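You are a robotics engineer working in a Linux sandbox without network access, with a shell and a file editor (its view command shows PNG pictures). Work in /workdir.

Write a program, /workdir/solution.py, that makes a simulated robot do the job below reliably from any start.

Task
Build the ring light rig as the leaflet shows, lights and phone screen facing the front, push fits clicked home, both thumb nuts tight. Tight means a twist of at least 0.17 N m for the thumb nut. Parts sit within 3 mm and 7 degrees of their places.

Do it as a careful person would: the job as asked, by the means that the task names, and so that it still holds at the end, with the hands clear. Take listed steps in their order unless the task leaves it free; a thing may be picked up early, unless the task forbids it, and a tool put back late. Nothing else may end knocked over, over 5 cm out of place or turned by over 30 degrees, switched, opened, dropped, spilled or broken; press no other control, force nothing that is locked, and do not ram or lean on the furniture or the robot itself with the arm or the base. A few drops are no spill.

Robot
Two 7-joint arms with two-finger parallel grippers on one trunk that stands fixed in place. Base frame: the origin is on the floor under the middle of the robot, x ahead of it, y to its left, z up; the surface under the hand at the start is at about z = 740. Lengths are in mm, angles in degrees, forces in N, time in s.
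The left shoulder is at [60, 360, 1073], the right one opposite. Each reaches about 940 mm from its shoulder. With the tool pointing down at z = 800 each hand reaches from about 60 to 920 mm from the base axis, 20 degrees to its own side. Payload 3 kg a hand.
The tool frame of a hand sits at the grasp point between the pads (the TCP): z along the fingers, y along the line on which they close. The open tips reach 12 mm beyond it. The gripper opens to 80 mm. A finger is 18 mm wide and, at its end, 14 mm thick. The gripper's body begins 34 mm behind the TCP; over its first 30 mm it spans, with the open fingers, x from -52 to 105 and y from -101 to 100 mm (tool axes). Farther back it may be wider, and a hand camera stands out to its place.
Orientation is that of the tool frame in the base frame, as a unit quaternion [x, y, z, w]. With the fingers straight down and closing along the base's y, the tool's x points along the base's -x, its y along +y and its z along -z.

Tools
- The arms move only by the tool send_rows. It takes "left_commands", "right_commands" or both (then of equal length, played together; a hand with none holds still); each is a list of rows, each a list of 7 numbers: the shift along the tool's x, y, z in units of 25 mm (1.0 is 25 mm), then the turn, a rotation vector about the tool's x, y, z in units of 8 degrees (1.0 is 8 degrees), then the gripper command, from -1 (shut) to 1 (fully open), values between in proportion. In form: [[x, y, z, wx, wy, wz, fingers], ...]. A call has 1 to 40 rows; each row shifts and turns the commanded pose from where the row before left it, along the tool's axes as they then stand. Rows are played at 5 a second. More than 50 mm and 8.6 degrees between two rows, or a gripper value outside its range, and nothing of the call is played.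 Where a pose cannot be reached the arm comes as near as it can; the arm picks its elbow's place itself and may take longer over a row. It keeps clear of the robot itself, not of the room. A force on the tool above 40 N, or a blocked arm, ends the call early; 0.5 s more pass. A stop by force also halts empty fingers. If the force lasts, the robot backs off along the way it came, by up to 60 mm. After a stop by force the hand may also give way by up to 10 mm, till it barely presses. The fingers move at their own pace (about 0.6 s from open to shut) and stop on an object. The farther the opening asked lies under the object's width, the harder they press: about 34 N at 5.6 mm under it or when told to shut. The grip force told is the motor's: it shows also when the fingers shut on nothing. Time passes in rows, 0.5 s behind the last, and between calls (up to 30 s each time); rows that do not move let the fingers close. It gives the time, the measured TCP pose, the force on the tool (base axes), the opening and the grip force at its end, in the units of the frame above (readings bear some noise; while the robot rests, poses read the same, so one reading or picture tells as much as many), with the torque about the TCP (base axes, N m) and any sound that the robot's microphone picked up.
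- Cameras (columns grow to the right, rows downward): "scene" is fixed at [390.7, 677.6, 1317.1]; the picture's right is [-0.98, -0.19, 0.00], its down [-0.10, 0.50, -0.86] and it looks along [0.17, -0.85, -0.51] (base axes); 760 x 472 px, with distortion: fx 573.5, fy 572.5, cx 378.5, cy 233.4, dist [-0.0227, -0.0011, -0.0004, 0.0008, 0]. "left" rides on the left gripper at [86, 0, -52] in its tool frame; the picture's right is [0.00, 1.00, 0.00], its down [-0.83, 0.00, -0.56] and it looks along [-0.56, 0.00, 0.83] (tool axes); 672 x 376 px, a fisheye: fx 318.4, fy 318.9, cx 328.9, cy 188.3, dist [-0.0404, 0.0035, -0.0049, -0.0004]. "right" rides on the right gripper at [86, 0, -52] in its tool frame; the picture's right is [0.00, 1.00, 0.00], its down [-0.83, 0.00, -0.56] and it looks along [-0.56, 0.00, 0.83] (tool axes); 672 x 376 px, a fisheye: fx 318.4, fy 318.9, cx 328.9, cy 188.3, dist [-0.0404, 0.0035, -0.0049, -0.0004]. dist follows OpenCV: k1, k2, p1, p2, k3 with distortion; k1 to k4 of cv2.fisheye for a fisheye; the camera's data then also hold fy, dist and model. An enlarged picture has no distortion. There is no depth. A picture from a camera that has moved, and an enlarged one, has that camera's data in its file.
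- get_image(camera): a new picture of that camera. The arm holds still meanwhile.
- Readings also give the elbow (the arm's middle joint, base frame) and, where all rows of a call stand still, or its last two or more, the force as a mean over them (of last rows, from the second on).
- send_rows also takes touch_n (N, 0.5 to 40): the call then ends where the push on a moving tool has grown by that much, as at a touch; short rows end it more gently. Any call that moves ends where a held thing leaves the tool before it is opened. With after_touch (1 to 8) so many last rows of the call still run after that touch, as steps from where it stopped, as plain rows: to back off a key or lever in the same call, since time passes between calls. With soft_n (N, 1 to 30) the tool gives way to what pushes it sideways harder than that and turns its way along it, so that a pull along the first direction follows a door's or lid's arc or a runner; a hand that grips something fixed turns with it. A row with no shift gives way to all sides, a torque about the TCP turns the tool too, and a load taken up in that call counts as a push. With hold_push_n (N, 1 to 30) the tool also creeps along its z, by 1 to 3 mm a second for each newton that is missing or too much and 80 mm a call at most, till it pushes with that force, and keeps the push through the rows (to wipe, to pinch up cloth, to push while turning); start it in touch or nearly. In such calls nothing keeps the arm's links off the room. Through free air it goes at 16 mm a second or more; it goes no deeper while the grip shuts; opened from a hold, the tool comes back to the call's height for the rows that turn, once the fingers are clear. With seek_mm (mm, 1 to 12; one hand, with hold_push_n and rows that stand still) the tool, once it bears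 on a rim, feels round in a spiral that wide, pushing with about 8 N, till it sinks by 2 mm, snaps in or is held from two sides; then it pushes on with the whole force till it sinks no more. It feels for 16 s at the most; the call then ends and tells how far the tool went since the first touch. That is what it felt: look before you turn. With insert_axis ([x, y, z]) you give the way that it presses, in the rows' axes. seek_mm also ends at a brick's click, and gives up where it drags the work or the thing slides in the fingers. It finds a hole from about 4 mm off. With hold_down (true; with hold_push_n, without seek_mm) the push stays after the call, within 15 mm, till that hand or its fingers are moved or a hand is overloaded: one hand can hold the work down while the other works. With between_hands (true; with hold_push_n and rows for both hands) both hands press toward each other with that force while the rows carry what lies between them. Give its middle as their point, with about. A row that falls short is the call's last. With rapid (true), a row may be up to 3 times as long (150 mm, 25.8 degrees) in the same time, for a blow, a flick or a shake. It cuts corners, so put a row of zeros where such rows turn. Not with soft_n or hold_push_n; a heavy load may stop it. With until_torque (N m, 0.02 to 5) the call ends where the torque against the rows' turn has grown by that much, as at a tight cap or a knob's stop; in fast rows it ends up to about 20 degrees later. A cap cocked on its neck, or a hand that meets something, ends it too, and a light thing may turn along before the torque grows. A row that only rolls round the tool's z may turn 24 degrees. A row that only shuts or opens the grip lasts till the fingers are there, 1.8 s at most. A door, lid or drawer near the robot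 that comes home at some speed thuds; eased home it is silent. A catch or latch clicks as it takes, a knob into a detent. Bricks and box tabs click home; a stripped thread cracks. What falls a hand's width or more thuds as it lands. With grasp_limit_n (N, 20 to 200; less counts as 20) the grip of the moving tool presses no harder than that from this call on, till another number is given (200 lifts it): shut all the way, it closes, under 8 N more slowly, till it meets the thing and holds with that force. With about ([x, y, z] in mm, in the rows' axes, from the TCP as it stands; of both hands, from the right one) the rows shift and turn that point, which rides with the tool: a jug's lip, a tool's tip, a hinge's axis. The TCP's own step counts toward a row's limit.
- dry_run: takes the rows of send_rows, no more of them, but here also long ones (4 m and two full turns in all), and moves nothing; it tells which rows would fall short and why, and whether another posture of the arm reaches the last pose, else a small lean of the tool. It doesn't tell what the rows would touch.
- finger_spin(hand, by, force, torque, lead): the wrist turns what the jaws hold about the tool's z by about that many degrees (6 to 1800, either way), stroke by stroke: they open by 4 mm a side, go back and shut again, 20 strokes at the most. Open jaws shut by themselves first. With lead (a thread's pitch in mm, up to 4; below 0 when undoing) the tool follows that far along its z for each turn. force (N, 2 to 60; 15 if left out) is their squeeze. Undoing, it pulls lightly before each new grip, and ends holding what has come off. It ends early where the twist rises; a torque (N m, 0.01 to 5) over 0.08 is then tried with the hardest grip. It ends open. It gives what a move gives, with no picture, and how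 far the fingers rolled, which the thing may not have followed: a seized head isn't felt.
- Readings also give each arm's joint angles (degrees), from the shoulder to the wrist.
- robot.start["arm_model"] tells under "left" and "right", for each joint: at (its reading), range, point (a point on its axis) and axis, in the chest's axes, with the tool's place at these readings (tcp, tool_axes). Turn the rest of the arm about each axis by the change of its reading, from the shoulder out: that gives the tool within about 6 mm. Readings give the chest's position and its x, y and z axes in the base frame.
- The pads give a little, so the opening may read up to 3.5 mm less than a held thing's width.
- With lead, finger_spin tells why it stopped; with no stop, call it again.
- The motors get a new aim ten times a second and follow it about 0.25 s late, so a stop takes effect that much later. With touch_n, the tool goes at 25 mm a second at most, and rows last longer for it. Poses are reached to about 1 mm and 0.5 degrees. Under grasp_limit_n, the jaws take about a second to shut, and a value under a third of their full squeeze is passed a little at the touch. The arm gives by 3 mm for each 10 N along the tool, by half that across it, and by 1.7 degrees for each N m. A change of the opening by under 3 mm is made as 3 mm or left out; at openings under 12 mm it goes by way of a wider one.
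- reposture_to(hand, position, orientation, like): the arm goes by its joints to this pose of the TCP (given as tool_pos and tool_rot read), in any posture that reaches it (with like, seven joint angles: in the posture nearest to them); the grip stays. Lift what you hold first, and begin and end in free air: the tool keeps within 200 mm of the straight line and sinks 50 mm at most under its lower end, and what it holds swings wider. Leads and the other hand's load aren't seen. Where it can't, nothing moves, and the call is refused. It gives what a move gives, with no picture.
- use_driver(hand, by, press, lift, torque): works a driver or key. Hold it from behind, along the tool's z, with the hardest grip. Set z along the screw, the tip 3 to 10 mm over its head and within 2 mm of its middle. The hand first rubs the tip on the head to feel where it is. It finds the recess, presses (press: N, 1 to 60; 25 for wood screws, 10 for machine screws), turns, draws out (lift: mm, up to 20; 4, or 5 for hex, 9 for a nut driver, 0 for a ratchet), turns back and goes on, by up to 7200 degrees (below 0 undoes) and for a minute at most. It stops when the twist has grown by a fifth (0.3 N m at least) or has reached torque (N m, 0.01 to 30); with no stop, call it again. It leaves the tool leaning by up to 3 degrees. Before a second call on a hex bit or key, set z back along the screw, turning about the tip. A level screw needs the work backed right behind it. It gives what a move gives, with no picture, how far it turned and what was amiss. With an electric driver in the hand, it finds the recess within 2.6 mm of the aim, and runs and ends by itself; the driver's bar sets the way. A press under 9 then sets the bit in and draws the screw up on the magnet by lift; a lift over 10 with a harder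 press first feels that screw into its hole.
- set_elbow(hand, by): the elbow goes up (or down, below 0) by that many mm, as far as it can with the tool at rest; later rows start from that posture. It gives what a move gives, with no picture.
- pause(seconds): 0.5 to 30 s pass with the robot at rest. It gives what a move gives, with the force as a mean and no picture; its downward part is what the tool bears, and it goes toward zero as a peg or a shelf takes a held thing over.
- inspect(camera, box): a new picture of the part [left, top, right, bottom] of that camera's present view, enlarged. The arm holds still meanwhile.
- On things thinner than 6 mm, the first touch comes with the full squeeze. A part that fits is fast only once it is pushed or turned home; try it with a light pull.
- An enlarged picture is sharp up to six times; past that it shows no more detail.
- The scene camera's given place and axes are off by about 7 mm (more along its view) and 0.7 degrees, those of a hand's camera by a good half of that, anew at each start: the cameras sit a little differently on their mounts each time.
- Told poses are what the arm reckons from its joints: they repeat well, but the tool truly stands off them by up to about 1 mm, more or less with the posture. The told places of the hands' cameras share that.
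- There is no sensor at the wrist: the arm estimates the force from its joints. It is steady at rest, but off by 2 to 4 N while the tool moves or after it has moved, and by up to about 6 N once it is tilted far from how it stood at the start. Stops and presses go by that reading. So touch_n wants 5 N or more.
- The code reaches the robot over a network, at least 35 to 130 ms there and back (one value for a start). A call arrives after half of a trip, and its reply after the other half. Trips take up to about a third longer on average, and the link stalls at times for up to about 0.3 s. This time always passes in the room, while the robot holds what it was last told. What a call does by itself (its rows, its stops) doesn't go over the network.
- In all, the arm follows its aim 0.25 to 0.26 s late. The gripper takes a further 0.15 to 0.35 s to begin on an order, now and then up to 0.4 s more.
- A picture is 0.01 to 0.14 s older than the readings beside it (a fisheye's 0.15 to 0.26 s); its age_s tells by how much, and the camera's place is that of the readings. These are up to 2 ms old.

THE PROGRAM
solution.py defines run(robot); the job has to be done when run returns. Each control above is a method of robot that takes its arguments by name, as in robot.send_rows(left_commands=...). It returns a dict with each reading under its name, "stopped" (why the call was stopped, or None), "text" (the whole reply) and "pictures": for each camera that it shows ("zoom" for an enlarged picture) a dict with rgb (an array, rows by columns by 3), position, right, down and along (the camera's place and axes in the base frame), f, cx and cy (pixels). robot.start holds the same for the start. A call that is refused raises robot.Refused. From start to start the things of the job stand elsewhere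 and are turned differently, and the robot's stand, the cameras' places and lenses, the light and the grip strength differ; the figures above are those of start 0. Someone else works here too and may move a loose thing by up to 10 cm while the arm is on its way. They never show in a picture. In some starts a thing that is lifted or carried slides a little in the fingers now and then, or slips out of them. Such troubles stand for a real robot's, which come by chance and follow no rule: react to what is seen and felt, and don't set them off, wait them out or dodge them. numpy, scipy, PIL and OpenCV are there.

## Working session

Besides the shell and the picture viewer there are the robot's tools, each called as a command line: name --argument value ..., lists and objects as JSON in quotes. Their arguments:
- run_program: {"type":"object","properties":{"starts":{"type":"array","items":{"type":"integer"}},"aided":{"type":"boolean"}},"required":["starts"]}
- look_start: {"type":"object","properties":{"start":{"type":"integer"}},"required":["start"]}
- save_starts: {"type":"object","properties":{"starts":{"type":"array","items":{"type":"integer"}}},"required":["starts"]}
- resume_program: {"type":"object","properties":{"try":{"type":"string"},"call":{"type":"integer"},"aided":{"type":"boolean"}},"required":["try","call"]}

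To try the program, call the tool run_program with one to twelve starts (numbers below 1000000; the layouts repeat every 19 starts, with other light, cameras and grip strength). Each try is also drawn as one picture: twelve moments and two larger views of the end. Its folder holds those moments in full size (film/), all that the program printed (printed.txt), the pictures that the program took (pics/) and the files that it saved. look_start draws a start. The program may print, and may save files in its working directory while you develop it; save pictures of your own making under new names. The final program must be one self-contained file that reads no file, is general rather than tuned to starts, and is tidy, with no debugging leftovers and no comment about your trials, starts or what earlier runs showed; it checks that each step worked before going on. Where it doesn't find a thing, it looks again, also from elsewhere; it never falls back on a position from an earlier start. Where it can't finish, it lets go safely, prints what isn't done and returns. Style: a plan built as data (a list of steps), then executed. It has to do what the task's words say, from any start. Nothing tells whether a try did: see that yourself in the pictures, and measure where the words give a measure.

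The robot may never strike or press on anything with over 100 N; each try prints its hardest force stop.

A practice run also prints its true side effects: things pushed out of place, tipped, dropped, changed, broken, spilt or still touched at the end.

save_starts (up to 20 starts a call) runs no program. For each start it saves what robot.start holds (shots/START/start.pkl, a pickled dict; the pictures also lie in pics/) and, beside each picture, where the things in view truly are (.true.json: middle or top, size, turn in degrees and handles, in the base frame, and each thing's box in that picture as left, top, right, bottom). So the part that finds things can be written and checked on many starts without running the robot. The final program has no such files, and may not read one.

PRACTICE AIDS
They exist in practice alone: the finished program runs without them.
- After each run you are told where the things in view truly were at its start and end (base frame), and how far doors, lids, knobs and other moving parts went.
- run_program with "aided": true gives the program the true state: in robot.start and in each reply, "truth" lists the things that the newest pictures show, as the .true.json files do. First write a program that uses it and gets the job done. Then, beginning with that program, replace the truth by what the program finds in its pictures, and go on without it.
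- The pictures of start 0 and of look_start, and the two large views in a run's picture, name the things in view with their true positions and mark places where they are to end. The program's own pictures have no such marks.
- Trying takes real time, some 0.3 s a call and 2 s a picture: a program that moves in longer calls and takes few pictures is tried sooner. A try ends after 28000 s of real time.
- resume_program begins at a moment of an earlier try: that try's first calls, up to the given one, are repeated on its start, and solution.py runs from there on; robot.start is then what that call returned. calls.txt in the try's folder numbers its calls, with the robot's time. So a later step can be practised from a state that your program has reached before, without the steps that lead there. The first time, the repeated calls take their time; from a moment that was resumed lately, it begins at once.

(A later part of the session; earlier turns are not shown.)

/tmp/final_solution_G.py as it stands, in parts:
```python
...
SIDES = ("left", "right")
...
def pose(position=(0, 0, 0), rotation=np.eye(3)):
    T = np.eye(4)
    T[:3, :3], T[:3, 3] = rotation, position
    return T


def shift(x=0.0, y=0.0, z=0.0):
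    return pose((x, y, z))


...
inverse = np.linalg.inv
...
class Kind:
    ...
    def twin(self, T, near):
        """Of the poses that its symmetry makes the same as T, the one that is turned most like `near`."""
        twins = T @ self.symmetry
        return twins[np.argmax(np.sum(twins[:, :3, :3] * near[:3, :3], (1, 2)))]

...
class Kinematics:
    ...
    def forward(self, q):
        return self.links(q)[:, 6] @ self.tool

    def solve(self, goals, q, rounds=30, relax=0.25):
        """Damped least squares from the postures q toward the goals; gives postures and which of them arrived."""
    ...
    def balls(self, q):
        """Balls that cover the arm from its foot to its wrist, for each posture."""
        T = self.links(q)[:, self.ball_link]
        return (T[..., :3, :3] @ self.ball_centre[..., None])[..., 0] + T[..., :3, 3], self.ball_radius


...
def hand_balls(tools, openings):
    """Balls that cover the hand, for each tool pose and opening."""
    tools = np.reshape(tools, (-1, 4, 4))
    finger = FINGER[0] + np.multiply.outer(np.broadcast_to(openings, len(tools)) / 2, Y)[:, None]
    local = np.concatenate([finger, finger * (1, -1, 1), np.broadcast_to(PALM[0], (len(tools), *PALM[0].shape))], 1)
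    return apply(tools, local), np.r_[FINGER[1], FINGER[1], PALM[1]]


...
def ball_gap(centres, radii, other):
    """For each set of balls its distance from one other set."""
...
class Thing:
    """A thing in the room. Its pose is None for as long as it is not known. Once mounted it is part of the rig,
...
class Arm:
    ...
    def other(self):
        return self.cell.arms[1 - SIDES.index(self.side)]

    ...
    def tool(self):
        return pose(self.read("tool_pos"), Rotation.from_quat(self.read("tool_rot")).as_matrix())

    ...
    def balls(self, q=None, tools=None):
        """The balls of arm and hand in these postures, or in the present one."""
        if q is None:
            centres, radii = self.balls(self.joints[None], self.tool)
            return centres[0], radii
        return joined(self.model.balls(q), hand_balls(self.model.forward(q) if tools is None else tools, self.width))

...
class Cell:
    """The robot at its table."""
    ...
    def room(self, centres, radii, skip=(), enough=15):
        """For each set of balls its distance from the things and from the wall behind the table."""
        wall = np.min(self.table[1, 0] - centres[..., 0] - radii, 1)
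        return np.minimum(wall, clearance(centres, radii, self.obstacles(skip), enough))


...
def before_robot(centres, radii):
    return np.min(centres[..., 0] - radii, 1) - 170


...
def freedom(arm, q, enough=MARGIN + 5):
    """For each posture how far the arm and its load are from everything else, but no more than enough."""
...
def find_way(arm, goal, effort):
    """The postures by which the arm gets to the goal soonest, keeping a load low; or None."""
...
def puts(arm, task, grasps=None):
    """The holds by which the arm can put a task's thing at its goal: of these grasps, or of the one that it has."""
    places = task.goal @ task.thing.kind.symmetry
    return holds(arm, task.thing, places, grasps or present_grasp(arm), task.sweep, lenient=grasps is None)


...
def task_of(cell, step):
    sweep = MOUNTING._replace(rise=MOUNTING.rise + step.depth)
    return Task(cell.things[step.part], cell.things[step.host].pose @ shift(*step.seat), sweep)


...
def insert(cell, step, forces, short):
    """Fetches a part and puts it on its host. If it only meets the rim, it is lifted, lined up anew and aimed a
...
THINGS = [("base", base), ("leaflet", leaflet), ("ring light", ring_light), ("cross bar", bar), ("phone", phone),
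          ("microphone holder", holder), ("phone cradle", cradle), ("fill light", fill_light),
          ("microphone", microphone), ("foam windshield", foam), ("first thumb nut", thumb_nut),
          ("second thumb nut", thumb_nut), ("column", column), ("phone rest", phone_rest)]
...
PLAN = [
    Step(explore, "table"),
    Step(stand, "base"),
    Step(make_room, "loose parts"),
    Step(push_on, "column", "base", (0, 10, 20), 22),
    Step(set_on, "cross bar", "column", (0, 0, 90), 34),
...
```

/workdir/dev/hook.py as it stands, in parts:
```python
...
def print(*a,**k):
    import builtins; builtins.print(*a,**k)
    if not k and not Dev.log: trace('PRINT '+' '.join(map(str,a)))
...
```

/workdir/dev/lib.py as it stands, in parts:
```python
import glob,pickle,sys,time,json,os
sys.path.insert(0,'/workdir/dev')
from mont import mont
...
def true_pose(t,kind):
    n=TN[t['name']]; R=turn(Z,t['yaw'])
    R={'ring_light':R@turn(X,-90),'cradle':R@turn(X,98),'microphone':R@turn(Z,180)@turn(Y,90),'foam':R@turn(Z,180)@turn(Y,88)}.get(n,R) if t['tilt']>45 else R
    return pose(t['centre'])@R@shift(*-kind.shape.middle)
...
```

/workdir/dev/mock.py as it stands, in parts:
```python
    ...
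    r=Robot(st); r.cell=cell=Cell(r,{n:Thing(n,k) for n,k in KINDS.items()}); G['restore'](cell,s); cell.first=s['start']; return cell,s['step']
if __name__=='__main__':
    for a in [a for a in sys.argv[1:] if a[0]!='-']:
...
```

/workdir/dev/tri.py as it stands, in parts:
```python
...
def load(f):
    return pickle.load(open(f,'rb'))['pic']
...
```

```bash
cd /workdir && cp /tmp/final_solution_G.py solution.py && cat dev/hook.py && cat src/35_finding.py
```

```text
# ---- development hooks
import pickle, base64, time, zlib
DEBUG = False
np.set_printoptions(precision=2, suppress=True, linewidth=200)
class Dev: calls=0; pics=0; clock=0; truth=[]; resume=None; stop=None; start=None; raw=True; log=None
def trace(text): print(f"[{Dev.calls} t{Dev.clock:.0f}] {text}",file=Dev.log or open('trace.txt','a'),flush=True)
def print(*a,**k):
    import builtins; builtins.print(*a,**k)
    if not k and not Dev.log: trace('PRINT '+' '.join(map(str,a)))
def trace_call(cell, control, a):
    r=cell.reading; Dev.clock=r['clock']
    if control=='pause': return
    side=a.get('hand') or ('left' if 'left_commands' in a else 'right'); arm=cell.arms[SIDES.index(side)]
    rows=a.get(side+'_commands')
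    extra={k:v for k,v in a.items() if k not in('hand','left_commands','right_commands','position','orientation','like')}
    trace(f"  {side[0]} {control[:6]} {len(rows) if rows else ''} {extra or ''} -> {r[side+'_tool_pos']} F{r[side+'_ft_force']} M{r[side+'_moment']} w{r[side+'_grip_width']}/{r[side+'_finger_force']:.0f}"
          +(f" dq{np.abs(arm.joints-a['like']).max():.0f}" if 'like' in a else '')+(f" HEARD {r['heard']}" if r.get('heard') else '')+(f" STOP {r['stopped'].replace('the force on the tool changed by as much as was asked','touch').split('; the commanded')[0].replace('stopped in ','')[:150]}" if r['stopped'] else ''))
TRUE_NAME={'base':'weighted base','phone':'pink phone','column':'square column','first thumb nut':'thumb nut','second thumb nut':'thumb nut'}
def true_gap(thing,T):
    if T is None: return 'NONE'
    m=apply(T,thing.kind.hull.middle); c=[t for t in Dev.truth if t['name']==TRUE_NAME.get(thing.name,thing.name)]
    if not c: return ''
    t=min(c,key=lambda t:np.linalg.norm(m-t['centre'])); return f"vs truth {(m-t['centre']).round(1)} (z {t['foot_top_z']} yaw {t['yaw']} tilt {t['tilt']})"
def draw(view,items,others):
    im=np.ascontiguousarray(view.image[...,::-1].astype(np.uint8))
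    for i,(sh,T) in enumerate(items):
        for u in view.project(apply(T,sh.edge[view.visible_edges(sh,T,items[:i]+items[i+1:]+others)])):
            cv2.circle(im,tuple((u*16).astype(int).tolist()),14,[(0,255,0),(255,0,255)][i%2],-1,cv2.LINE_AA,4)
    return im
def trace_look(cell, views, things, poses, text):
    Dev.pics+=1
    trace(f"#{Dev.pics} {text}: "+'; '.join(f"{t.name} {'' if T is None else apply(T,t.kind.hull.middle).round(1)} {true_gap(t,T)}" for t,T in zip(things,poses)))
    items=[(t.kind.shape,T) for t,T in zip(things,poses) if T is not None]
    ims=[draw(v,items,cell.shapes(things)) for v in views]; h=max(i.shape[0] for i in ims)
    cv2.imwrite(f"look{Dev.pics:03}.jpg",np.hstack([np.pad(i,((0,h-i.shape[0]),(0,0),(0,0))) for i in ims]))
    keep(f"look{Dev.pics:03}",cell,views,dict(things=[t.name for t in things],poses=poses))
def keep(name,cell,views,more):
    if Dev.raw:
        slim=[{k:(cv2.imencode('.jpg',v.astype(np.uint8),[1,97])[1] if k=='image' else v) for k,v in view.__dict__.items() if k!='hues'} for view in views]
        pickle.dump(dict(views=slim,state=state_of(cell),truth=Dev.truth,**more),open(name+'.pkl','wb'))
def trace_survey(cell, views):
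    Dev.pics+=1
    trace(f"#{Dev.pics} survey table {cell.table[0]} mounts {[to_twist(a.mount).round(1) for a in cell.arms]}")
    trace('; '.join(t.name[:9]+' '+(true_gap(t,t.pose).split('(')[0][9:] or ('NONE' if t.pose is None else str(apply(t.pose,t.kind.hull.middle).round()))) for t in cell.things.values()))
    ims=[draw(v,[(t.kind.shape,t.pose) for t in cell.placed()],[]) for v in views]; ims+=[0*ims[0]]*(len(ims)%2)
    cv2.imwrite(f"look{Dev.pics:03}.jpg",np.vstack([np.hstack(ims[k:k+2]) for k in range(0,len(ims),2)]))
    keep(f"look{Dev.pics:03}",cell,views,{})
def state_of(cell):
    return dict(things={n:{k:v for k,v in t.__dict__.items() if k!='kind'} for n,t in cell.things.items()},table=cell.table,explored=not cell.unexplored,calls=Dev.calls,pics=Dev.pics,start=Dev.start,
        reading={k:v for k,v in cell.reading.items() if k not in('pictures','truth','text')},
        arms=[dict(mount=a.mount,wood=a.wood,opening=a.opening,grasp=a.grasp,held_width=a.held_width,sure=a.sure,load=a.load and a.load.name) for a in cell.arms])
def restore(cell,s):
    for n,d in s['things'].items(): cell.things[n].__dict__.update(d)
    cell.table=s['table']
    if s['explored']: cell.unexplored=[]
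    for a,d in zip(cell.arms,s['arms']):
        a.__dict__.update(d); a.load=d['load'] and cell.things[d['load']]
def trace_skip(cell, step): return bool(Dev.resume) and PLAN.index(step)<Dev.resume['step']
def trace_step(cell, step, tries):
    k=PLAN.index(step)
    if Dev.resume:
        restore(cell,Dev.resume); Dev.pics=Dev.resume['pics']; cell.moving=True; Dev.resume=None
    if Dev.stop is not None and k>Dev.stop: return True
    if tries: return
    trace(f"===== step {k} {step.part} (cpu {time.process_time():.0f})")
    pickle.dump(dict(state_of(cell),step=k),open(f'state{k}.pkl','wb'))


class Proxy:
    def __init__(s,robot):
        s.r=robot; s.Refused=robot.Refused; s.start=dict(robot.start)
        if Dev.resume: s.start={**Dev.resume['start'],**Dev.resume['reading']}; Dev.calls=Dev.resume['calls']
        Dev.start={k:v for k,v in s.start.items() if k not in('truth','text')}
        Dev.start['pictures']={h:{k:v for k,v in s.start['pictures'][h].items() if k!='rgb'} for h in SIDES}
        s.start['pictures']={h:dict(p,rgb=np.zeros((376,672,3),np.uint8)) for h,p in Dev.start['pictures'].items()}
    def __getattr__(s,name):
        def f(**a):
            try: r=getattr(s.r,name)(**a)
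            except s.Refused as e:
                trace(f"REFUSED {name} {e} { {k:np.round(v,2).tolist() for k,v in a.items() if k in('position','orientation','like')} } from {getattr(s,'last',None)}"); raise
            Dev.calls+=1
            if 'left_joint angles' in r: s.last=[r[h+'_joint angles'] for h in SIDES]
            if r.get('truth'): Dev.truth=r['truth']+[t for t in Dev.truth if t['name'] not in [u['name'] for u in r['truth']]]
            return r
        return f
_run=run
def run(robot): _run(Proxy(robot))
# ---------------------------------------------------------------------------------------------
# Finding things by their colours
# ---------------------------------------------------------------------------------------------

# Ranges of brightness, red over green and green over blue, as logarithms of their ratio to the table's.
HUES = {
    "wood": ((-0.62, 0.35), (-0.08, 0.12), (-0.11, 0.15)),
    "black": ((-9, -0.62), (-0.33, 0.08), (-0.48, 0.05)),
    "grey": ((-0.62, 0.25), (-0.32, -0.08), (-0.48, -0.14)),
    "white": ((0.25, 9), (-0.32, -0.08), (-0.48, -0.14)),
    "red": ((-9, 9), (0.33, 9), (-0.6, 0.25)),
    "blue": ((-9, 9), (-9, -0.3), (-9, -0.52)),
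    "yellow": ((-9, 9), (-0.25, 0.3), (0.26, 9)),
    "pink": ((-0.6, 9), (-0.03, 0.3), (-0.5, -0.14)),
}
LABELS = ["hidden", "other", *HUES]

# How much a pixel of each hue speaks for a surface of some colour. Hues that are not named speak against it.
EVIDENCE = {
    "black": {"black": 1, "grey": 0.1},
    "iron": {"black": 1, "grey": 0.1},
    "grey": {"grey": 1, "black": 0.2, "white": 0},
    "steel": {"grey": 1, "white": 1, "wood": 0, "black": -0.3, "other": 0.2},
    "white": {"white": 1, "grey": 0.2},
    "paper": {"white": 1, "grey": 0.2, "black": 0, "other": 0},
    "print": {"white": 2, "grey": 1.5, "black": 0.3, "other": 0.5, "wood": 0},
    "red": {"red": 1, "pink": 0.3},
    "blue": {"blue": 1, "grey": 0, "black": 0},
    "yellow": {"yellow": 1, "other": 0},
    "pink": {"pink": 1, "other": 0, "red": 0, "white": 0},
    "wood": {"wood": 0, "other": 0},
}
VOTES = {colour: np.array([{"hidden": 0, "other": -0.3, **votes}.get(label, -1) for label in LABELS])
         for colour, votes in EVIDENCE.items()}

TABLE_SIZE = np.array([705, 1300])


def silhouette(view, shapes, colours=EVIDENCE):
    """The pixels that the placed shapes' solids of these colours take up."""
    mask = np.zeros(view.image.shape[:2], np.uint8)
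    for solid, T in [(solid, T) for shape, T in shapes for solid in shape.solids if solid.colour in colours]:
        corners = apply(inverse(view.camera) @ T, solid.points)
        points = np.vstack([corners, (corners + np.roll(corners, 1, 0)) / 2])
        points = points[points[:, 2] > 5]
        if len(points):
            cv2.fillConvexPoly(mask, cv2.convexHull(view.pixels(points).round().astype(np.int32)), 1)
    return mask


def table_colour(view):
    """The logarithm of the colour that most of the table has in a picture from above."""
    spots = np.mgrid[520:900:10, -700:300:10, TABLE:TABLE + 1].reshape(3, -1).T
    spots = spots[view.covers(view.project(spots)) & in_sight(spots, view.eye, view.balls, [])]
    logs = np.log(view.lookup(view.image, view.project(spots)) + 8)
    warmth = logs[:, 0] - logs[:, 2]
    return np.median(logs[np.abs(warmth - np.percentile(warmth, 70, method="nearest")) < 0.12], 0)


def hue_map(view):
    """Each pixel's index into LABELS; the robot counts as hidden."""
    logs = np.log(view.image + 8) - view.wood
    features = np.dstack([logs.mean(2), logs[..., 0] - logs[..., 1], logs[..., 1] - logs[..., 2]])
    labels = np.ones(features.shape[:2], np.uint8)
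    for index, ranges in enumerate(map(np.array, HUES.values()), 2):
        labels[np.all((features > ranges[:, 0]) & (features < ranges[:, 1]), 2)] = index
    coarse = np.mgrid[2:view.size[1]:4, 2:view.size[0]:4][::-1].transpose(1, 2, 0)
    clear = in_sight(view.on_level(coarse, TABLE).reshape(-1, 3), view.eye, view.balls, []).reshape(coarse.shape[:2])
    return labels * cv2.resize(np.uint8(clear & view.covers(coarse, 0)), view.size, interpolation=cv2.INTER_NEAREST)


def find_table(views):
    """The table's near right and far left corner: where, seen from above, bright wood ends."""
    grid = np.mgrid[250:1350:5, -1100:800:5, TABLE:TABLE + 1][..., 0].transpose(1, 2, 0)
    total, count = 0, 1e-3
    for view in views:
        pixels = view.project(grid)
        label = view.lookup(view.hues, pixels) * view.covers(pixels)
        bright = np.clip(np.mean(np.log(view.lookup(view.image, pixels) + 8) - view.wood, -1), -0.5, 0.2) + 0.6
        total, count = total + bright * (label == LABELS.index("wood")), count + (label > 0)

    def first_edge(profile, length):
        rise = np.convolve(profile, [1, 1, 0, -1, -1], "valid")
        return 2 + np.argmax(rise[:-length] - rise[length:])

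    top, (deep, wide) = total / count, TABLE_SIZE // 5
    column = first_edge(top[60:120].mean(0), wide)
    corner = grid[first_edge(np.percentile(top[:, column:column + wide], 60, axis=1), deep), column, :2]
    return np.array([corner, corner + TABLE_SIZE])


def inside(area, points, margin=0.0):
    return np.all((points[..., :2] > area[0] + margin) & (points[..., :2] < area[1] - margin), -1)


def lying(kind, T, spread=10.0):
    """The guess that a thing lies on a level surface near this pose."""
    tilt = min(10 / kind.shape.radius, 0.5)
    return Guess(kind.shape, T, pose(apply(T, kind.shape.middle)), np.array([spread, spread, 0.1, tilt, tilt, spread]))


def levelled(T, before, about=(0, 0, 0)):
    """The pose `before`, shifted over the table and turned about the vertical to be most like T."""
    R, (x, y, _), pivot = T[:3, :3] @ before[:3, :3].T, apply(T, about), apply(before, about)
    yaw = np.degrees(np.arctan2(R[1, 0] - R[0, 1], R[0, 0] + R[1, 1]))
    return shift(x, y, pivot[2]) @ turn(Z, yaw) @ pose(-pivot) @ before


class Search:
    """Looks for one kind of thing in some views. It leaves out dull hues beyond the table and what the known shapes
    cover; of solids whose colour is a backdrop for the thing, only their own hues."""

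    def __init__(self, kind, views, known, table, dull=("grey",), backdrop=()):
        self.kind, self.shape, self.views, self.known, self.table = kind, kind.shape, views, known, table
        self.ballot, self.maps = np.array([VOTES[colour] for colour in self.shape.skin_colour]), []
        for view in views:
            covered = lambda colours: cv2.dilate(silhouette(view, known, colours), np.ones((5, 5))) > 0
            labels = view.hues * ~covered(set(EVIDENCE) - set(backdrop))
            for colour in backdrop:
                labels[covered([colour]) & (VOTES[colour][labels] > 0.15)] = 0
            doubtful = np.nonzero(np.isin(labels, [LABELS.index(hue) for hue in dull]))
            labels[doubtful] *= inside(table, view.on_level(np.column_stack(doubtful[::-1]), TABLE), 5)
            self.maps.append(labels)

    def votes(self, poses, samples):
        """For each pose the pixels' votes for the thing standing there, and how many pixels it should show."""
        if len(poses) * samples > 100000:
            return np.hstack([self.votes(half, samples) for half in np.array_split(poses, 2)])
        shape = self.shape
        some = np.unique(np.linspace(0, len(shape.skin) - 1, samples).astype(int))
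        points, normals = apply(poses, shape.skin[some]), shape.skin_normal[some] @ poses[:, :3, :3].transpose(0, 2, 1)
        total = np.zeros((2, len(poses)))
        for view, labels in zip(self.views, self.maps):
            way = view.eye - points
            facing = np.einsum("ijk,ijk->ij", way, normals)
            row, sample = np.nonzero(facing > 0)
            pixels = view.project(points[row, sample])
            label = view.lookup(labels, pixels) * view.covers(pixels, 0)
            far = np.linalg.norm(way[row, sample], axis=1)
            area = facing[row, sample] / far / np.maximum(far, 150) ** 2 * (label > 0)
            vote = area * self.ballot[some[sample], label]
            total += np.bincount(row, vote, len(poses)), np.bincount(row, area, len(poses))
        return total * (320 * shape.spacing) ** 2 * len(shape.skin) / len(some)

    def facing(self, T):
        """The pose, or its half turn about z if that differs and the colours clearly speak for it."""
        both = np.array([T, T @ turn(Z, 180)])
        votes, shown = self.votes(both, 3000)
        trace(f"facing {(votes / (shown[0] + 1e-9)).round(2)}")  # dev
        return both[int(len(self.kind.symmetry) == 1 and votes[1] - votes[0] > 0.4 * shown.max())]

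    def spun(self, T):
        """For a wheel whose feature is not seen where this pose has it: the pose in which it is, in a list."""
        if not self.kind.wheel:
            return []
        rim, feature, spins = self.kind.wheel
        votes, _ = Search(feature, self.views, [*self.known, (rim, T)], self.table).votes(T @ spins, 300)
        lies_flat = np.allclose((T @ spins)[:, 2], T[2], atol=5)
        trace(f"spun {votes.argmax()} {votes[0]:.0f} {votes.max():.0f} {int(lies_flat)}")  # dev
        doubtful = votes[0] < (0.5 * votes.max() if lies_flat else -100)
        return [T @ spins[votes.argmax()]] if doubtful and votes.max() > 100 else []

    def overflow(self, T):
        """How many pixels of the thing's colours lie just outside its outline, weighed as its votes are."""
        total, own = 0.0, self.ballot.max(0) >= 1
        for view, labels in zip(self.views, self.maps):
            far = np.linalg.norm(apply(T, self.shape.middle) - view.eye)
            away = cv2.distanceTransform(1 - silhouette(view, [(self.shape, T)]), cv2.DIST_L2, 3) * far / view.focal[0]
            total += np.sum(own[labels[(away > 4) & (away < 15)]]) * (320 / view.focal[0] * min(far / 150, 1)) ** 2
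        return total

    def patches(self, colour, height):
        """Where the patches of a colour would lie if they were at this height."""
        found = []
        for view, labels in zip(self.views, self.maps):
            mask = cv2.morphologyEx((VOTES[colour][labels] >= 1).astype(np.uint8), cv2.MORPH_OPEN, np.ones((3, 3)))
            _, _, stats, middles = cv2.connectedComponentsWithStats(mask)
            found += list(view.on_level(middles[1:][stats[1:, cv2.CC_STAT_AREA] > 12], height))
        found = np.reshape(found, (-1, 3))
        return found[np.unique(np.round(found / 15), axis=0, return_index=True)[1]]

    def leading(self, poses, count):
        """The indices of the poses with the most votes, leaving out those that are much like a better one."""
        kept, corners = [], np.array(list(itertools.product(*zip(self.shape.low, self.shape.high))))
        alike = max(4, 0.12 * np.median(self.shape.high - self.shape.low))
        for k in np.argsort(-self.votes(poses, 400)[0]):
            twins = apply(poses[k] @ self.kind.symmetry, corners)[:, None]
            if not kept or np.linalg.norm(twins - apply(poses[kept], corners), axis=3).max(2).min() > alike:
                kept.append(k)
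                if len(kept) == count:
                    break
        return kept

    def climb(self, poses, frames, moves):
        """Improves each pose's votes by ever smaller moves, which are twists in its frame."""
        sizes = np.geomspace(4 + self.shape.radius / 8, 1, 4)
        steps = np.array([[np.eye(4)] + [from_twist(sign * size * np.array(move)) for move in moves for sign in (1, -1)]
                          for size in sizes])
        local, frames, stage = inverse(frames) @ poses, frames.copy(), np.zeros(len(poses), int)
        for _ in range(20):
            busy = np.flatnonzero(stage < len(sizes))
            if len(busy):
                tried = frames[busy, None] @ steps[stage[busy]]
                votes = self.votes((tried @ local[busy, None]).reshape(-1, 4, 4), 500)[0]
                best = votes.reshape(len(busy), -1).argmax(1)
                frames[busy] = tried[np.arange(len(busy)), best]
                stage[busy] += best == 0
        return frames @ local

    def settle(self, start, spread, shake=(0.7, 0.1)):
        """A resting pose fitted to the edges in the views, and how well these bear it out."""
        (T,), (support,), _ = fit([lying(self.kind, start, spread)], self.views, self.known, shake=shake)
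        return levelled(T, start, self.shape.middle), support

    def best(self, poses, spread, shake=(0.7, 0.1), least=0.22):
        """Of these resting poses, once fitted, the one that both colours and edges bear out best; or None."""
        found, most, fits = None, 0.0, [self.settle(start, spread, shake) for start in poses]
        for T, support in fits + [self.settle(spun, 10, shake) for T, _ in fits for spun in self.spun(T)]:
            (votes,), (shown,) = self.votes(T[None], 3000)
            merit = (votes - 0.5 * self.overflow(T)) * support ** 2
            if DEBUG: print('   ', apply(T, self.shape.middle), T[2,:3], f'{np.degrees(np.arctan2(T[1,0],T[0,0])):.0f} {votes:.0f} {votes/(shown+1e-9):.2f} {support:.2f} {merit:.0f}')  # dev
            if votes > 0.1 * shown and support > least and merit > most:
                found, most = T, merit
        return found

    def tipped(self, poses):
        """These resting poses, tipped and raised as far as the thing is seen to lean on another one."""
        frames = lambda poses: np.array([pose(apply(T, self.shape.middle)) for T in poses])
        poses = self.climb(np.array(poses), frames(poses), np.eye(6)) if poses else []
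        fits = [fit([Guess(self.shape, T, frame, np.full(6, 10.0))], self.views, self.known).poses[0]
                for T, frame in zip(poses, frames(poses))]
        return [T for T in fits if -3 < apply(T, self.shape.points)[:, 2].min() - TABLE < 30]

    def candidates(self, area, floor=TABLE):
        """The likeliest poses of the thing as it lies within the area, on a surface at this height."""
        shape, poses, pivots = self.shape, [], []
        for rest, colour in itertools.product(self.kind.rests, np.unique(shape.skin_colour)):
            seen = np.maximum(shape.skin_normal @ rest[2, :3] + 0.2, 0)
            if seen[shape.skin_colour == colour].sum() > 0.2 * seen.sum():
                middle = np.average(apply(rest, shape.skin), 0, seen * (shape.skin_colour == colour))
                period = 360 / len(self.kind.symmetry) if abs(rest[2, 2]) > 0.99 else 360
                turned = [turn(Z, yaw) @ shift(*-middle) @ rest for yaw in self.kind.yaws if yaw < period]
                spots = self.patches(colour, floor + middle[2])
                for spot, T in itertools.product(spots[inside(area, spots)], turned):
                    poses.append(pose(spot) @ T)
                    pivots.append(pose(spot))
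        if not poses:
            return []
        poses, pivots = np.array(poses), np.array(pivots)
        kept = self.leading(poses, 36)
        poses = self.climb(poses[kept], pivots[kept], np.eye(6)[[0, 1, 5]] * [[1], [1], [min(80 / shape.radius, 2)]])
        poses = poses[inside(area, apply(poses, shape.middle))]
        return list(poses[self.leading(poses, 7)]) if len(poses) else []
```

```bash
cd /workdir && cat > /tmp/box.py <<'E'
import sys,pickle; sys.path.insert(0,'/workdir/dev')
from lib import *
import lib
for n in ('trace','trace_call','trace_look','trace_survey'): setattr(lib,n,lambda *a:0)
lib.DEBUG=False
NAME={'base':'weighted base','phone':'pink phone','column':'square column','first thumb nut':'thumb nut','second thumb nut':'thumb nut'}
def cell_from(s,truth,extra={}):
    pics=pickle.load(open('/workdir/states/0.pkl','rb'))['start']['pictures']
    st=dict(s,pictures={h:dict(pics[h],rgb=np.zeros((376,672,3),np.uint8)) for h in SIDES})
    cell=Cell(type('R',(),{'start':st})(),{n:Thing(n,k()) for n,k in THINGS}); cell.unexplored=[]
    truth=list(truth)
    for n,t in cell.things.items():
        c=[u for u in truth if u['name']==NAME.get(n,n)]
        if c: truth.remove(c[-1]); t.pose=true_pose(c[-1],t.kind)
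    return cell
if __name__=='__main__':
    s,truth=pickle.load(open('/workdir/runs/049_start202/probe.pkl','rb'))
    truth=truth+[dict(name='leaflet',centre=[854,-83,873],yaw=-89,tilt=0)]*(not any(t['name']=='leaflet' for t in truth))
    cell=cell_from(s,truth)
    print({n:t.pose[:3,3].round().tolist() for n,t in cell.things.items() if t.pose is not None})
    for st in PLAN[3:7]:
        p=cell.things[st.part]; p.pose=p.kind.twin(cell.things[st.host].pose@shift(*st.seat),p.pose)
    arm=cell.arms[SIDES.index('left')]; nut=min((cell.things[n] for n in ('first thumb nut','second thumb nut')),key=lambda t:-t.pose[2,3])
    arm.load,arm.grasp,arm.held_width=nut,inverse(nut.pose)@arm.tool,arm.width
    print(arm.tool.round(2),arm.joints,arm.model.low,arm.model.high,arm.other.tool[:3,3])
    tab=pickle.load(open('/workdir/states/12.pkl','rb'))['table']; cell.table=tab; print('table',tab[0])
    for z in range(0,200,20):
        q,ok=arm.model.solve((shift(z=z)@arm.tool)[None],arm.joints,12,relax=0.0)
        b=arm.balls(q); h=hand_balls(arm.model.forward(q),arm.width)
        print(z,ok,'free %.0f'%freedom(arm,q)[0],'room hand %.0f'%cell.room(*h,[nut],40)[0],'links %.0f'%cell.room(*arm.model.balls(q),[nut],40)[0],'other %.0f'%ball_gap(*b,arm.other.balls())[0],'robot %.0f'%before_robot(*h)[0])
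    st=PLAN[7]; task=task_of(cell,st)._replace(thing=nut); ends=puts(arm,task); print(len(ends.cost),ends.cost[:3])
    best=np.argmin(ends.cost+np.linalg.norm(ends.q-arm.joints,axis=1)/200); goal=shift(z=task.sweep.rise)@ends.place[best]@arm.grasp
    q=arm.model.solve(goal[None],ends.q[best],12,relax=0.0)[0][0]; print(goal[:3,3],q,freedom(arm,q[None]))
    for effort in (1,2,3):
        t0=time.time(); w=find_way(arm,q,effort); print(effort,None if w is None else arm.model.forward(w)[:,:3,3].round().tolist(),round(time.time()-t0))
E
OMP_NUM_THREADS=1 python3 /tmp/box.py; cat src/30_views.py
```

```text
{'base': [484.0, -66.0, 740.0], 'leaflet': [873.0, -83.0, 740.0], 'ring light': [490.0, -489.0, 752.0], 'cross bar': [493.0, -71.0, 850.0], 'phone': [662.0, -272.0, 752.0], 'microphone holder': [528.0, -13.0, 868.0], 'phone cradle': [418.0, -317.0, 757.0], 'fill light': [458.0, -132.0, 857.0], 'microphone': [525.0, 70.0, 751.0], 'foam windshield': [531.0, 210.0, 757.0], 'first thumb nut': [366.0, -229.0, 780.0], 'second thumb nut': [383.0, -18.0, 740.0], 'column': [493.0, -71.0, 760.0], 'phone rest': [662.0, -272.0, 740.0]}
[[  -0.02    1.     -0.    367.  ]
 [   0.96    0.02    0.26 -231.8 ]
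 [   0.26    0.     -0.97  800.6 ]
 [   0.      0.      0.      1.  ]] [ 58.8  48.8   6.7  83.8 -13.1  62.1 -17.5] [-164.  -99. -164.    6. -164.  -33. -209.] [164.  99. 164. 174. 164. 179. 119.] [ 381.  -467.6 1119.6]
table [ 300. -800.]
0 [ True] free 16 room hand 16 links 40 other 60 robot 93
20 [ True] free 13 room hand 13 links 40 other 60 robot 93
40 [ True] free 13 room hand 13 links 40 other 60 robot 93
60 [ True] free 13 room hand 13 links 40 other 49 robot 93
80 [ True] free 16 room hand 16 links 40 other 37 robot 93
100 [ True] free 18 room hand 28 links 40 other 28 robot 93
120 [ True] free 13 room hand 28 links 40 other 23 robot 93
140 [ True] free 12 room hand 34 links 40 other 22 robot 93
160 [ True] free 13 room hand 40 links 40 other 23 robot 93
180 [ True] free 12 room hand 40 links 40 other 22 robot 93
5 [0.44 0.5  0.51]
[ 460.4  -130.48  931.6 ] [40.31 28.67  8.59 98.48  8.79 62.84 47.5 ] [15.03]
1 None 1
2 None 1
3 None 1
# ---------------------------------------------------------------------------------------------
# Pictures, and fitting shapes to their edges
# ---------------------------------------------------------------------------------------------

def in_sight(points, eye, balls, shapes):
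    """Which points are hidden from the eye neither by the balls nor by the placed shapes."""
    way, far = unit(points - eye), np.linalg.norm(points - eye, axis=1)
    centres, radii = balls[0] - eye, balls[1] + 2
    apart_from_eye = np.linalg.norm(centres, axis=1) > radii + 10
    centres, radii = centres[apart_from_eye], radii[apart_from_eye]
    along = way @ centres.T
    free = ~((np.sum(centres ** 2, 1) - along ** 2 < radii ** 2) & (along > 0) & (along < far[:, None])).any(1)
    for shape, T in shapes:
        near = free & (np.linalg.norm(np.cross(way, apply(T, shape.middle) - eye), axis=1) < shape.radius)
        if near.any():
            back = inverse(T)
            free[near] = ~shape.hides(apply(back, points[near] - 1.5 * way[near]), apply(back, eye))
    return free


class View:
    """One picture with its camera, and the balls that cover the robot as it stood."""

    def __init__(self, picture, side, correction, balls, wood=None):
        self.side, self.balls = side, balls
        self.camera = pose(picture["position"], axes(picture["along"], np.asarray(picture["down"], float))) @ correction
        self.focal = np.array([picture["f"], picture.get("fy", picture["f"])], float)
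        self.centre = np.array([picture["cx"], picture["cy"]], float)
        self.fisheye = picture.get("model") == "fisheye"
        self.lens = np.asarray(picture.get("dist", ()), float)
        self.image = cv2.GaussianBlur(np.ascontiguousarray(picture["rgb"], np.float32), (0, 0), 0.8)
        self.size = np.array(self.image.shape[1::-1])
        self.wood = table_colour(self) if wood is None else wood

    def moved(self, twist):
        other = copy.copy(self)
        other.camera = self.camera @ from_twist(twist)
        return other

    @property
    def eye(self):
        return self.camera[:3, 3]

    @cached_property
    def hues(self):
        return hue_map(self)

    def bend(self, angle):
        return angle * (1 + sum(k * angle ** (2 * i + 2) for i, k in enumerate(self.lens)))

    def pixels(self, local):
        """Where points given in the camera's frame fall."""
        if self.fisheye:
            off = np.maximum(np.linalg.norm(local[..., :2], axis=-1, keepdims=True), 1e-9)
            flat = local[..., :2] / off * self.bend(np.minimum(np.arctan2(off, local[..., 2:]), 1.45))
        else:
            flat = local[..., :2] / np.maximum(local[..., 2:], 1.0)
        return flat * self.focal + self.centre

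    def project(self, points):
        return self.pixels(apply(inverse(self.camera), points))

    def rays(self, pixels):
        flat = (np.asarray(pixels, float) - self.centre) / self.focal
        off = np.maximum(np.linalg.norm(flat, axis=-1, keepdims=True), 1e-9)
        grid = np.linspace(0, 1.3, 200)
        angle = np.interp(off, self.bend(grid), grid) if self.fisheye else np.arctan(off)
        return np.concatenate([flat / off * np.sin(angle), np.cos(angle)], axis=-1) @ self.camera[:3, :3].T

    def on_level(self, pixels, z):
        """Where the rays through these pixels meet a level plane."""
        rays = self.rays(pixels)
        return self.eye + rays * (z - self.eye[2]) / np.minimum(rays[..., 2:], -0.02)

    def lookup(self, layer, pixels):
        column, row = np.moveaxis(np.clip(pixels + 0.5, 0, self.size - 1).astype(int), -1, 0)
        return layer[row, column]

    def covers(self, pixels, margin=3):
        inside = np.all((pixels >= margin) & (pixels <= self.size - 1 - margin), axis=-1)
        if self.fisheye:
            inside &= np.linalg.norm((pixels - self.centre) / self.focal, axis=-1) < 1.0
        return inside

    def visible_edges(self, shape, T, others=()):
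        """The indices of the shape's edge points that this picture should show."""
        eye = apply(inverse(T), self.eye)
        way = unit(eye - shape.edge)
        front_a, front_b = np.sum(way * shape.normal_a, 1), np.sum(way * shape.normal_b, 1)
        shown = np.where(shape.sharp, np.maximum(front_a, front_b) > 0.12, False) | (front_a * front_b < 0)
        shown &= np.abs(np.sum(way * shape.tangent, 1)) < 0.97
        index = np.flatnonzero(shown)
        index = index[self.covers(self.project(apply(T, shape.edge[index])))]
        index = index[~shape.hides(shape.edge[index] + 0.15 * unit(shape.normal_a + shape.normal_b)[index], eye)]
        return index[in_sight(apply(T, shape.edge[index]), self.eye, self.balls, others)]


class Trace:
    """A shape's visible edge points in one view, with the picture's edges found across each of them."""

    def __init__(self, view, shape, T, index, reach):
        self.points, self.share = apply(T, shape.edge[index]), shape.share[index]
        tangent, pixels = shape.tangent[index] @ T[:3, :3].T, view.project(self.points)
        self.outward = unit(np.cross(self.points - view.eye, tangent))
        along = unit(view.project(self.points + 0.1 * tangent) - pixels)
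        across = along @ np.array([[0, 1], [-1, 0]])
        mm = 0.1 / np.sum((view.project(self.points + 0.1 * self.outward) - pixels) * across, 1)
        self.pixel = np.abs(mm)
        half = int(np.clip(reach / np.median(self.pixel), 4, 90)) + 2
        steps = np.arange(-half, half + 1)
        profile = 0
        for side in (-2, 0, 2) if np.median(self.pixel) < 0.5 else (-1, 0, 1):
            at = ((pixels + side * along)[:, None] + steps[:, None] * across[:, None]).astype(np.float32)
            profile += cv2.remap(view.image, at, None, cv2.INTER_LINEAR, borderMode=cv2.BORDER_REPLICATE) / 3
        slope = np.linalg.norm(profile[:, 2:] - profile[:, :-2], axis=2) / 2
        flanks = np.pad(slope, ((0, 0), (4, 4)), "edge")
        ridge = np.maximum(slope - 0.45 * (flanks[:, :-8] + flanks[:, 8:]), 0)[:, 1:-1]
        left, mid, right = slope[:, :-2], slope[:, 1:-1], slope[:, 2:]
        ridge[(mid < left) | (mid <= right)] = 0
        fraction = np.clip(0.5 * (left - right) / np.minimum(left - 2 * mid + right, -1e-6), -0.5, 0.5)
        best = np.argsort(-ridge, axis=1)[:, :4]
        height = np.take_along_axis(ridge, best, 1)
        self.offsets = (steps[2:-2][best] + np.take_along_axis(fraction, best, 1)) * mm[:, None]
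        self.strength = height ** 2 / (height ** 2 + 2.0 ** 2) * (0.6 + 0.4 * height / (height + 10))

    def slopes(self, frame):
        """How far each point moves across its edge under a small twist in this frame."""
        moment = np.radians(np.cross(self.points - frame[:3, 3], self.outward))
        return np.hstack([self.outward @ frame[:3, :3], moment @ frame[:3, :3]])

    def match(self, moved, width):
        """For each point, once moved so far, its gap to the picture's edges near it and how well these support it."""
        gaps = moved[:, None] - self.offsets
        weight = self.strength * np.exp(-0.5 * (gaps / np.maximum(width, 0.7 * self.pixel)[:, None]) ** 2)
        return (weight * gaps).sum(1) / np.maximum(weight.sum(1), 1e-9), weight.max(1)


Guess = namedtuple("Guess", "shape pose frame spread riders", defaults=[()])
Fit = namedtuple("Fit", "poses support mounts")


def fit(guesses, views, others=(), reach=8.0, shake=(0.7, 0.1), mount=(0.01, 0.01)):
    """Fits shapes to the views' edges. A guess, and the placed shapes that ride on it, may be off by its spread
    (a twist in its frame), each view by `shake` and each hand's camera by `mount` (mm, degrees). Gives the poses,
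    the share of each guess's edges that the pictures bear out, and the twists that correct the two cameras."""
    cameras = [np.repeat(shake, 3)] * len(views) + [np.repeat(mount, 3)] * 2
    spread = np.concatenate([guess.spread for guess in guesses] + cameras)
    values = np.zeros((len(spread) // 6, 6))
    moved = lambda i, T: guesses[i].frame @ from_twist(values[i]) @ inverse(guesses[i].frame) @ T
    members = [(i, shape, T) for i, guess in enumerate(guesses) for shape, T in [guess[:2], *guess.riders]]
    support = np.zeros((len(guesses), 2))
    for stage in np.geomspace(reach, 1.5, 3):
        shapes, traced, traces = [(shape, moved(i, T)) for i, shape, T in members], values.copy(), []
        for k, view in enumerate(views, len(guesses)):
            arm = len(values) - 2 + SIDES.index(view.side)
            view = view.moved(values[k] + values[arm])
            for n, (shape, T) in enumerate(shapes):
                i, index = members[n][0], view.visible_edges(shape, T, shapes[:n] + shapes[n + 1:] + list(others))
                if len(index):
                    trace = Trace(view, shape, T, index, 1.5 * stage)
                    slopes = np.hstack([trace.slopes(guesses[i].frame)] + 2 * [-trace.slopes(view.camera)])
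                    traces.append((trace, slopes, (6 * np.array([[i], [k], [arm]]) + np.arange(6)).ravel()))
        for width in stage * np.geomspace(0.6, 0.2, 8):
            normal, pull = np.diag(spread ** -2.0), values.ravel() / spread ** 2
            support[:] = 0
            for trace, slopes, columns in traces:
                gap, borne = trace.match(slopes @ (values - traced).ravel()[columns], width)
                weight = trace.share * borne / (borne + 0.15) / np.maximum(2 * width, 1.5 * trace.pixel) ** 2
                normal[np.ix_(columns, columns)] += slopes.T @ (slopes * weight[:, None])
                pull[columns] += slopes.T @ (weight * gap)
                length = trace.share / np.maximum(trace.pixel, 0.5)
                support[columns[0] // 6] += borne @ length, length.sum()
            values = values - np.linalg.solve(normal, pull).reshape(-1, 6)
    poses = [moved(i, guess.pose) for i, guess in enumerate(guesses)]
    return Fit(poses, support[:, 0] / (support[:, 1] + 5), values[-2:])
```

```bash
cd /workdir; md5sum solution.py; wc -l src/*.py; cat /tmp/box.py
```

```text
fc8441f3fb63d27511d7e163b0c74f30  solution.py
    31 src/00_header.py
   220 src/10_geometry.py
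   187 src/20_parts.py
   177 src/30_views.py
   255 src/35_finding.py
   164 src/40_kinematics.py
   206 src/50_cell.py
   350 src/60_planning.py
   298 src/65_looking.py
   584 src/70_skills.py
    75 src/80_plan.py
  2547 total
import sys,pickle; sys.path.insert(0,'/workdir/dev')
from lib import *
import lib
for n in ('trace','trace_call','trace_look','trace_survey'): setattr(lib,n,lambda *a:0)
lib.DEBUG=False
NAME={'base':'weighted base','phone':'pink phone','column':'square column','first thumb nut':'thumb nut','second thumb nut':'thumb nut'}
def cell_from(s,truth,extra={}):
    pics=pickle.load(open('/workdir/states/0.pkl','rb'))['start']['pictures']
    st=dict(s,pictures={h:dict(pics[h],rgb=np.zeros((376,672,3),np.uint8)) for h in SIDES})
    cell=Cell(type('R',(),{'start':st})(),{n:Thing(n,k()) for n,k in THINGS}); cell.unexplored=[]
    truth=list(truth)
    for n,t in cell.things.items():
        c=[u for u in truth if u['name']==NAME.get(n,n)]
        if c: truth.remove(c[-1]); t.pose=true_pose(c[-1],t.kind)
    return cell
if __name__=='__main__':
    s,truth=pickle.load(open('/workdir/runs/049_start202/probe.pkl','rb'))
    truth=truth+[dict(name='leaflet',centre=[854,-83,873],yaw=-89,tilt=0)]*(not any(t['name']=='leaflet' for t in truth))
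    cell=cell_from(s,truth)
    print({n:t.pose[:3,3].round().tolist() for n,t in cell.things.items() if t.pose is not None})
    for st in PLAN[3:7]:
        p=cell.things[st.part]; p.pose=p.kind.twin(cell.things[st.host].pose@shift(*st.seat),p.pose)
    arm=cell.arms[SIDES.index('left')]; nut=min((cell.things[n] for n in ('first thumb nut','second thumb nut')),key=lambda t:-t.pose[2,3])
    arm.load,arm.grasp,arm.held_width=nut,inverse(nut.pose)@arm.tool,arm.width
    print(arm.tool.round(2),arm.joints,arm.model.low,arm.model.high,arm.other.tool[:3,3])
    tab=pickle.load(open('/workdir/states/12.pkl','rb'))['table']; cell.table=tab; print('table',tab[0])
    for z in range(0,200,20):
        q,ok=arm.model.solve((shift(z=z)@arm.tool)[None],arm.joints,12,relax=0.0)
        b=arm.balls(q); h=hand_balls(arm.model.forward(q),arm.width)
        print(z,ok,'free %.0f'%freedom(arm,q)[0],'room hand %.0f'%cell.room(*h,[nut],40)[0],'links %.0f'%cell.room(*arm.model.balls(q),[nut],40)[0],'other %.0f'%ball_gap(*b,arm.other.balls())[0],'robot %.0f'%before_robot(*h)[0])
    st=PLAN[7]; task=task_of(cell,st)._replace(thing=nut); ends=puts(arm,task); print(len(ends.cost),ends.cost[:3])
    best=np.argmin(ends.cost+np.linalg.norm(ends.q-arm.joints,axis=1)/200); goal=shift(z=task.sweep.rise)@ends.place[best]@arm.grasp
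    q=arm.model.solve(goal[None],ends.q[best],12,relax=0.0)[0][0]; print(goal[:3,3],q,freedom(arm,q[None]))
    for effort in (1,2,3):
        t0=time.time(); w=find_way(arm,q,effort); print(effort,None if w is None else arm.model.forward(w)[:,:3,3].round().tolist(),round(time.time()-t0))
```

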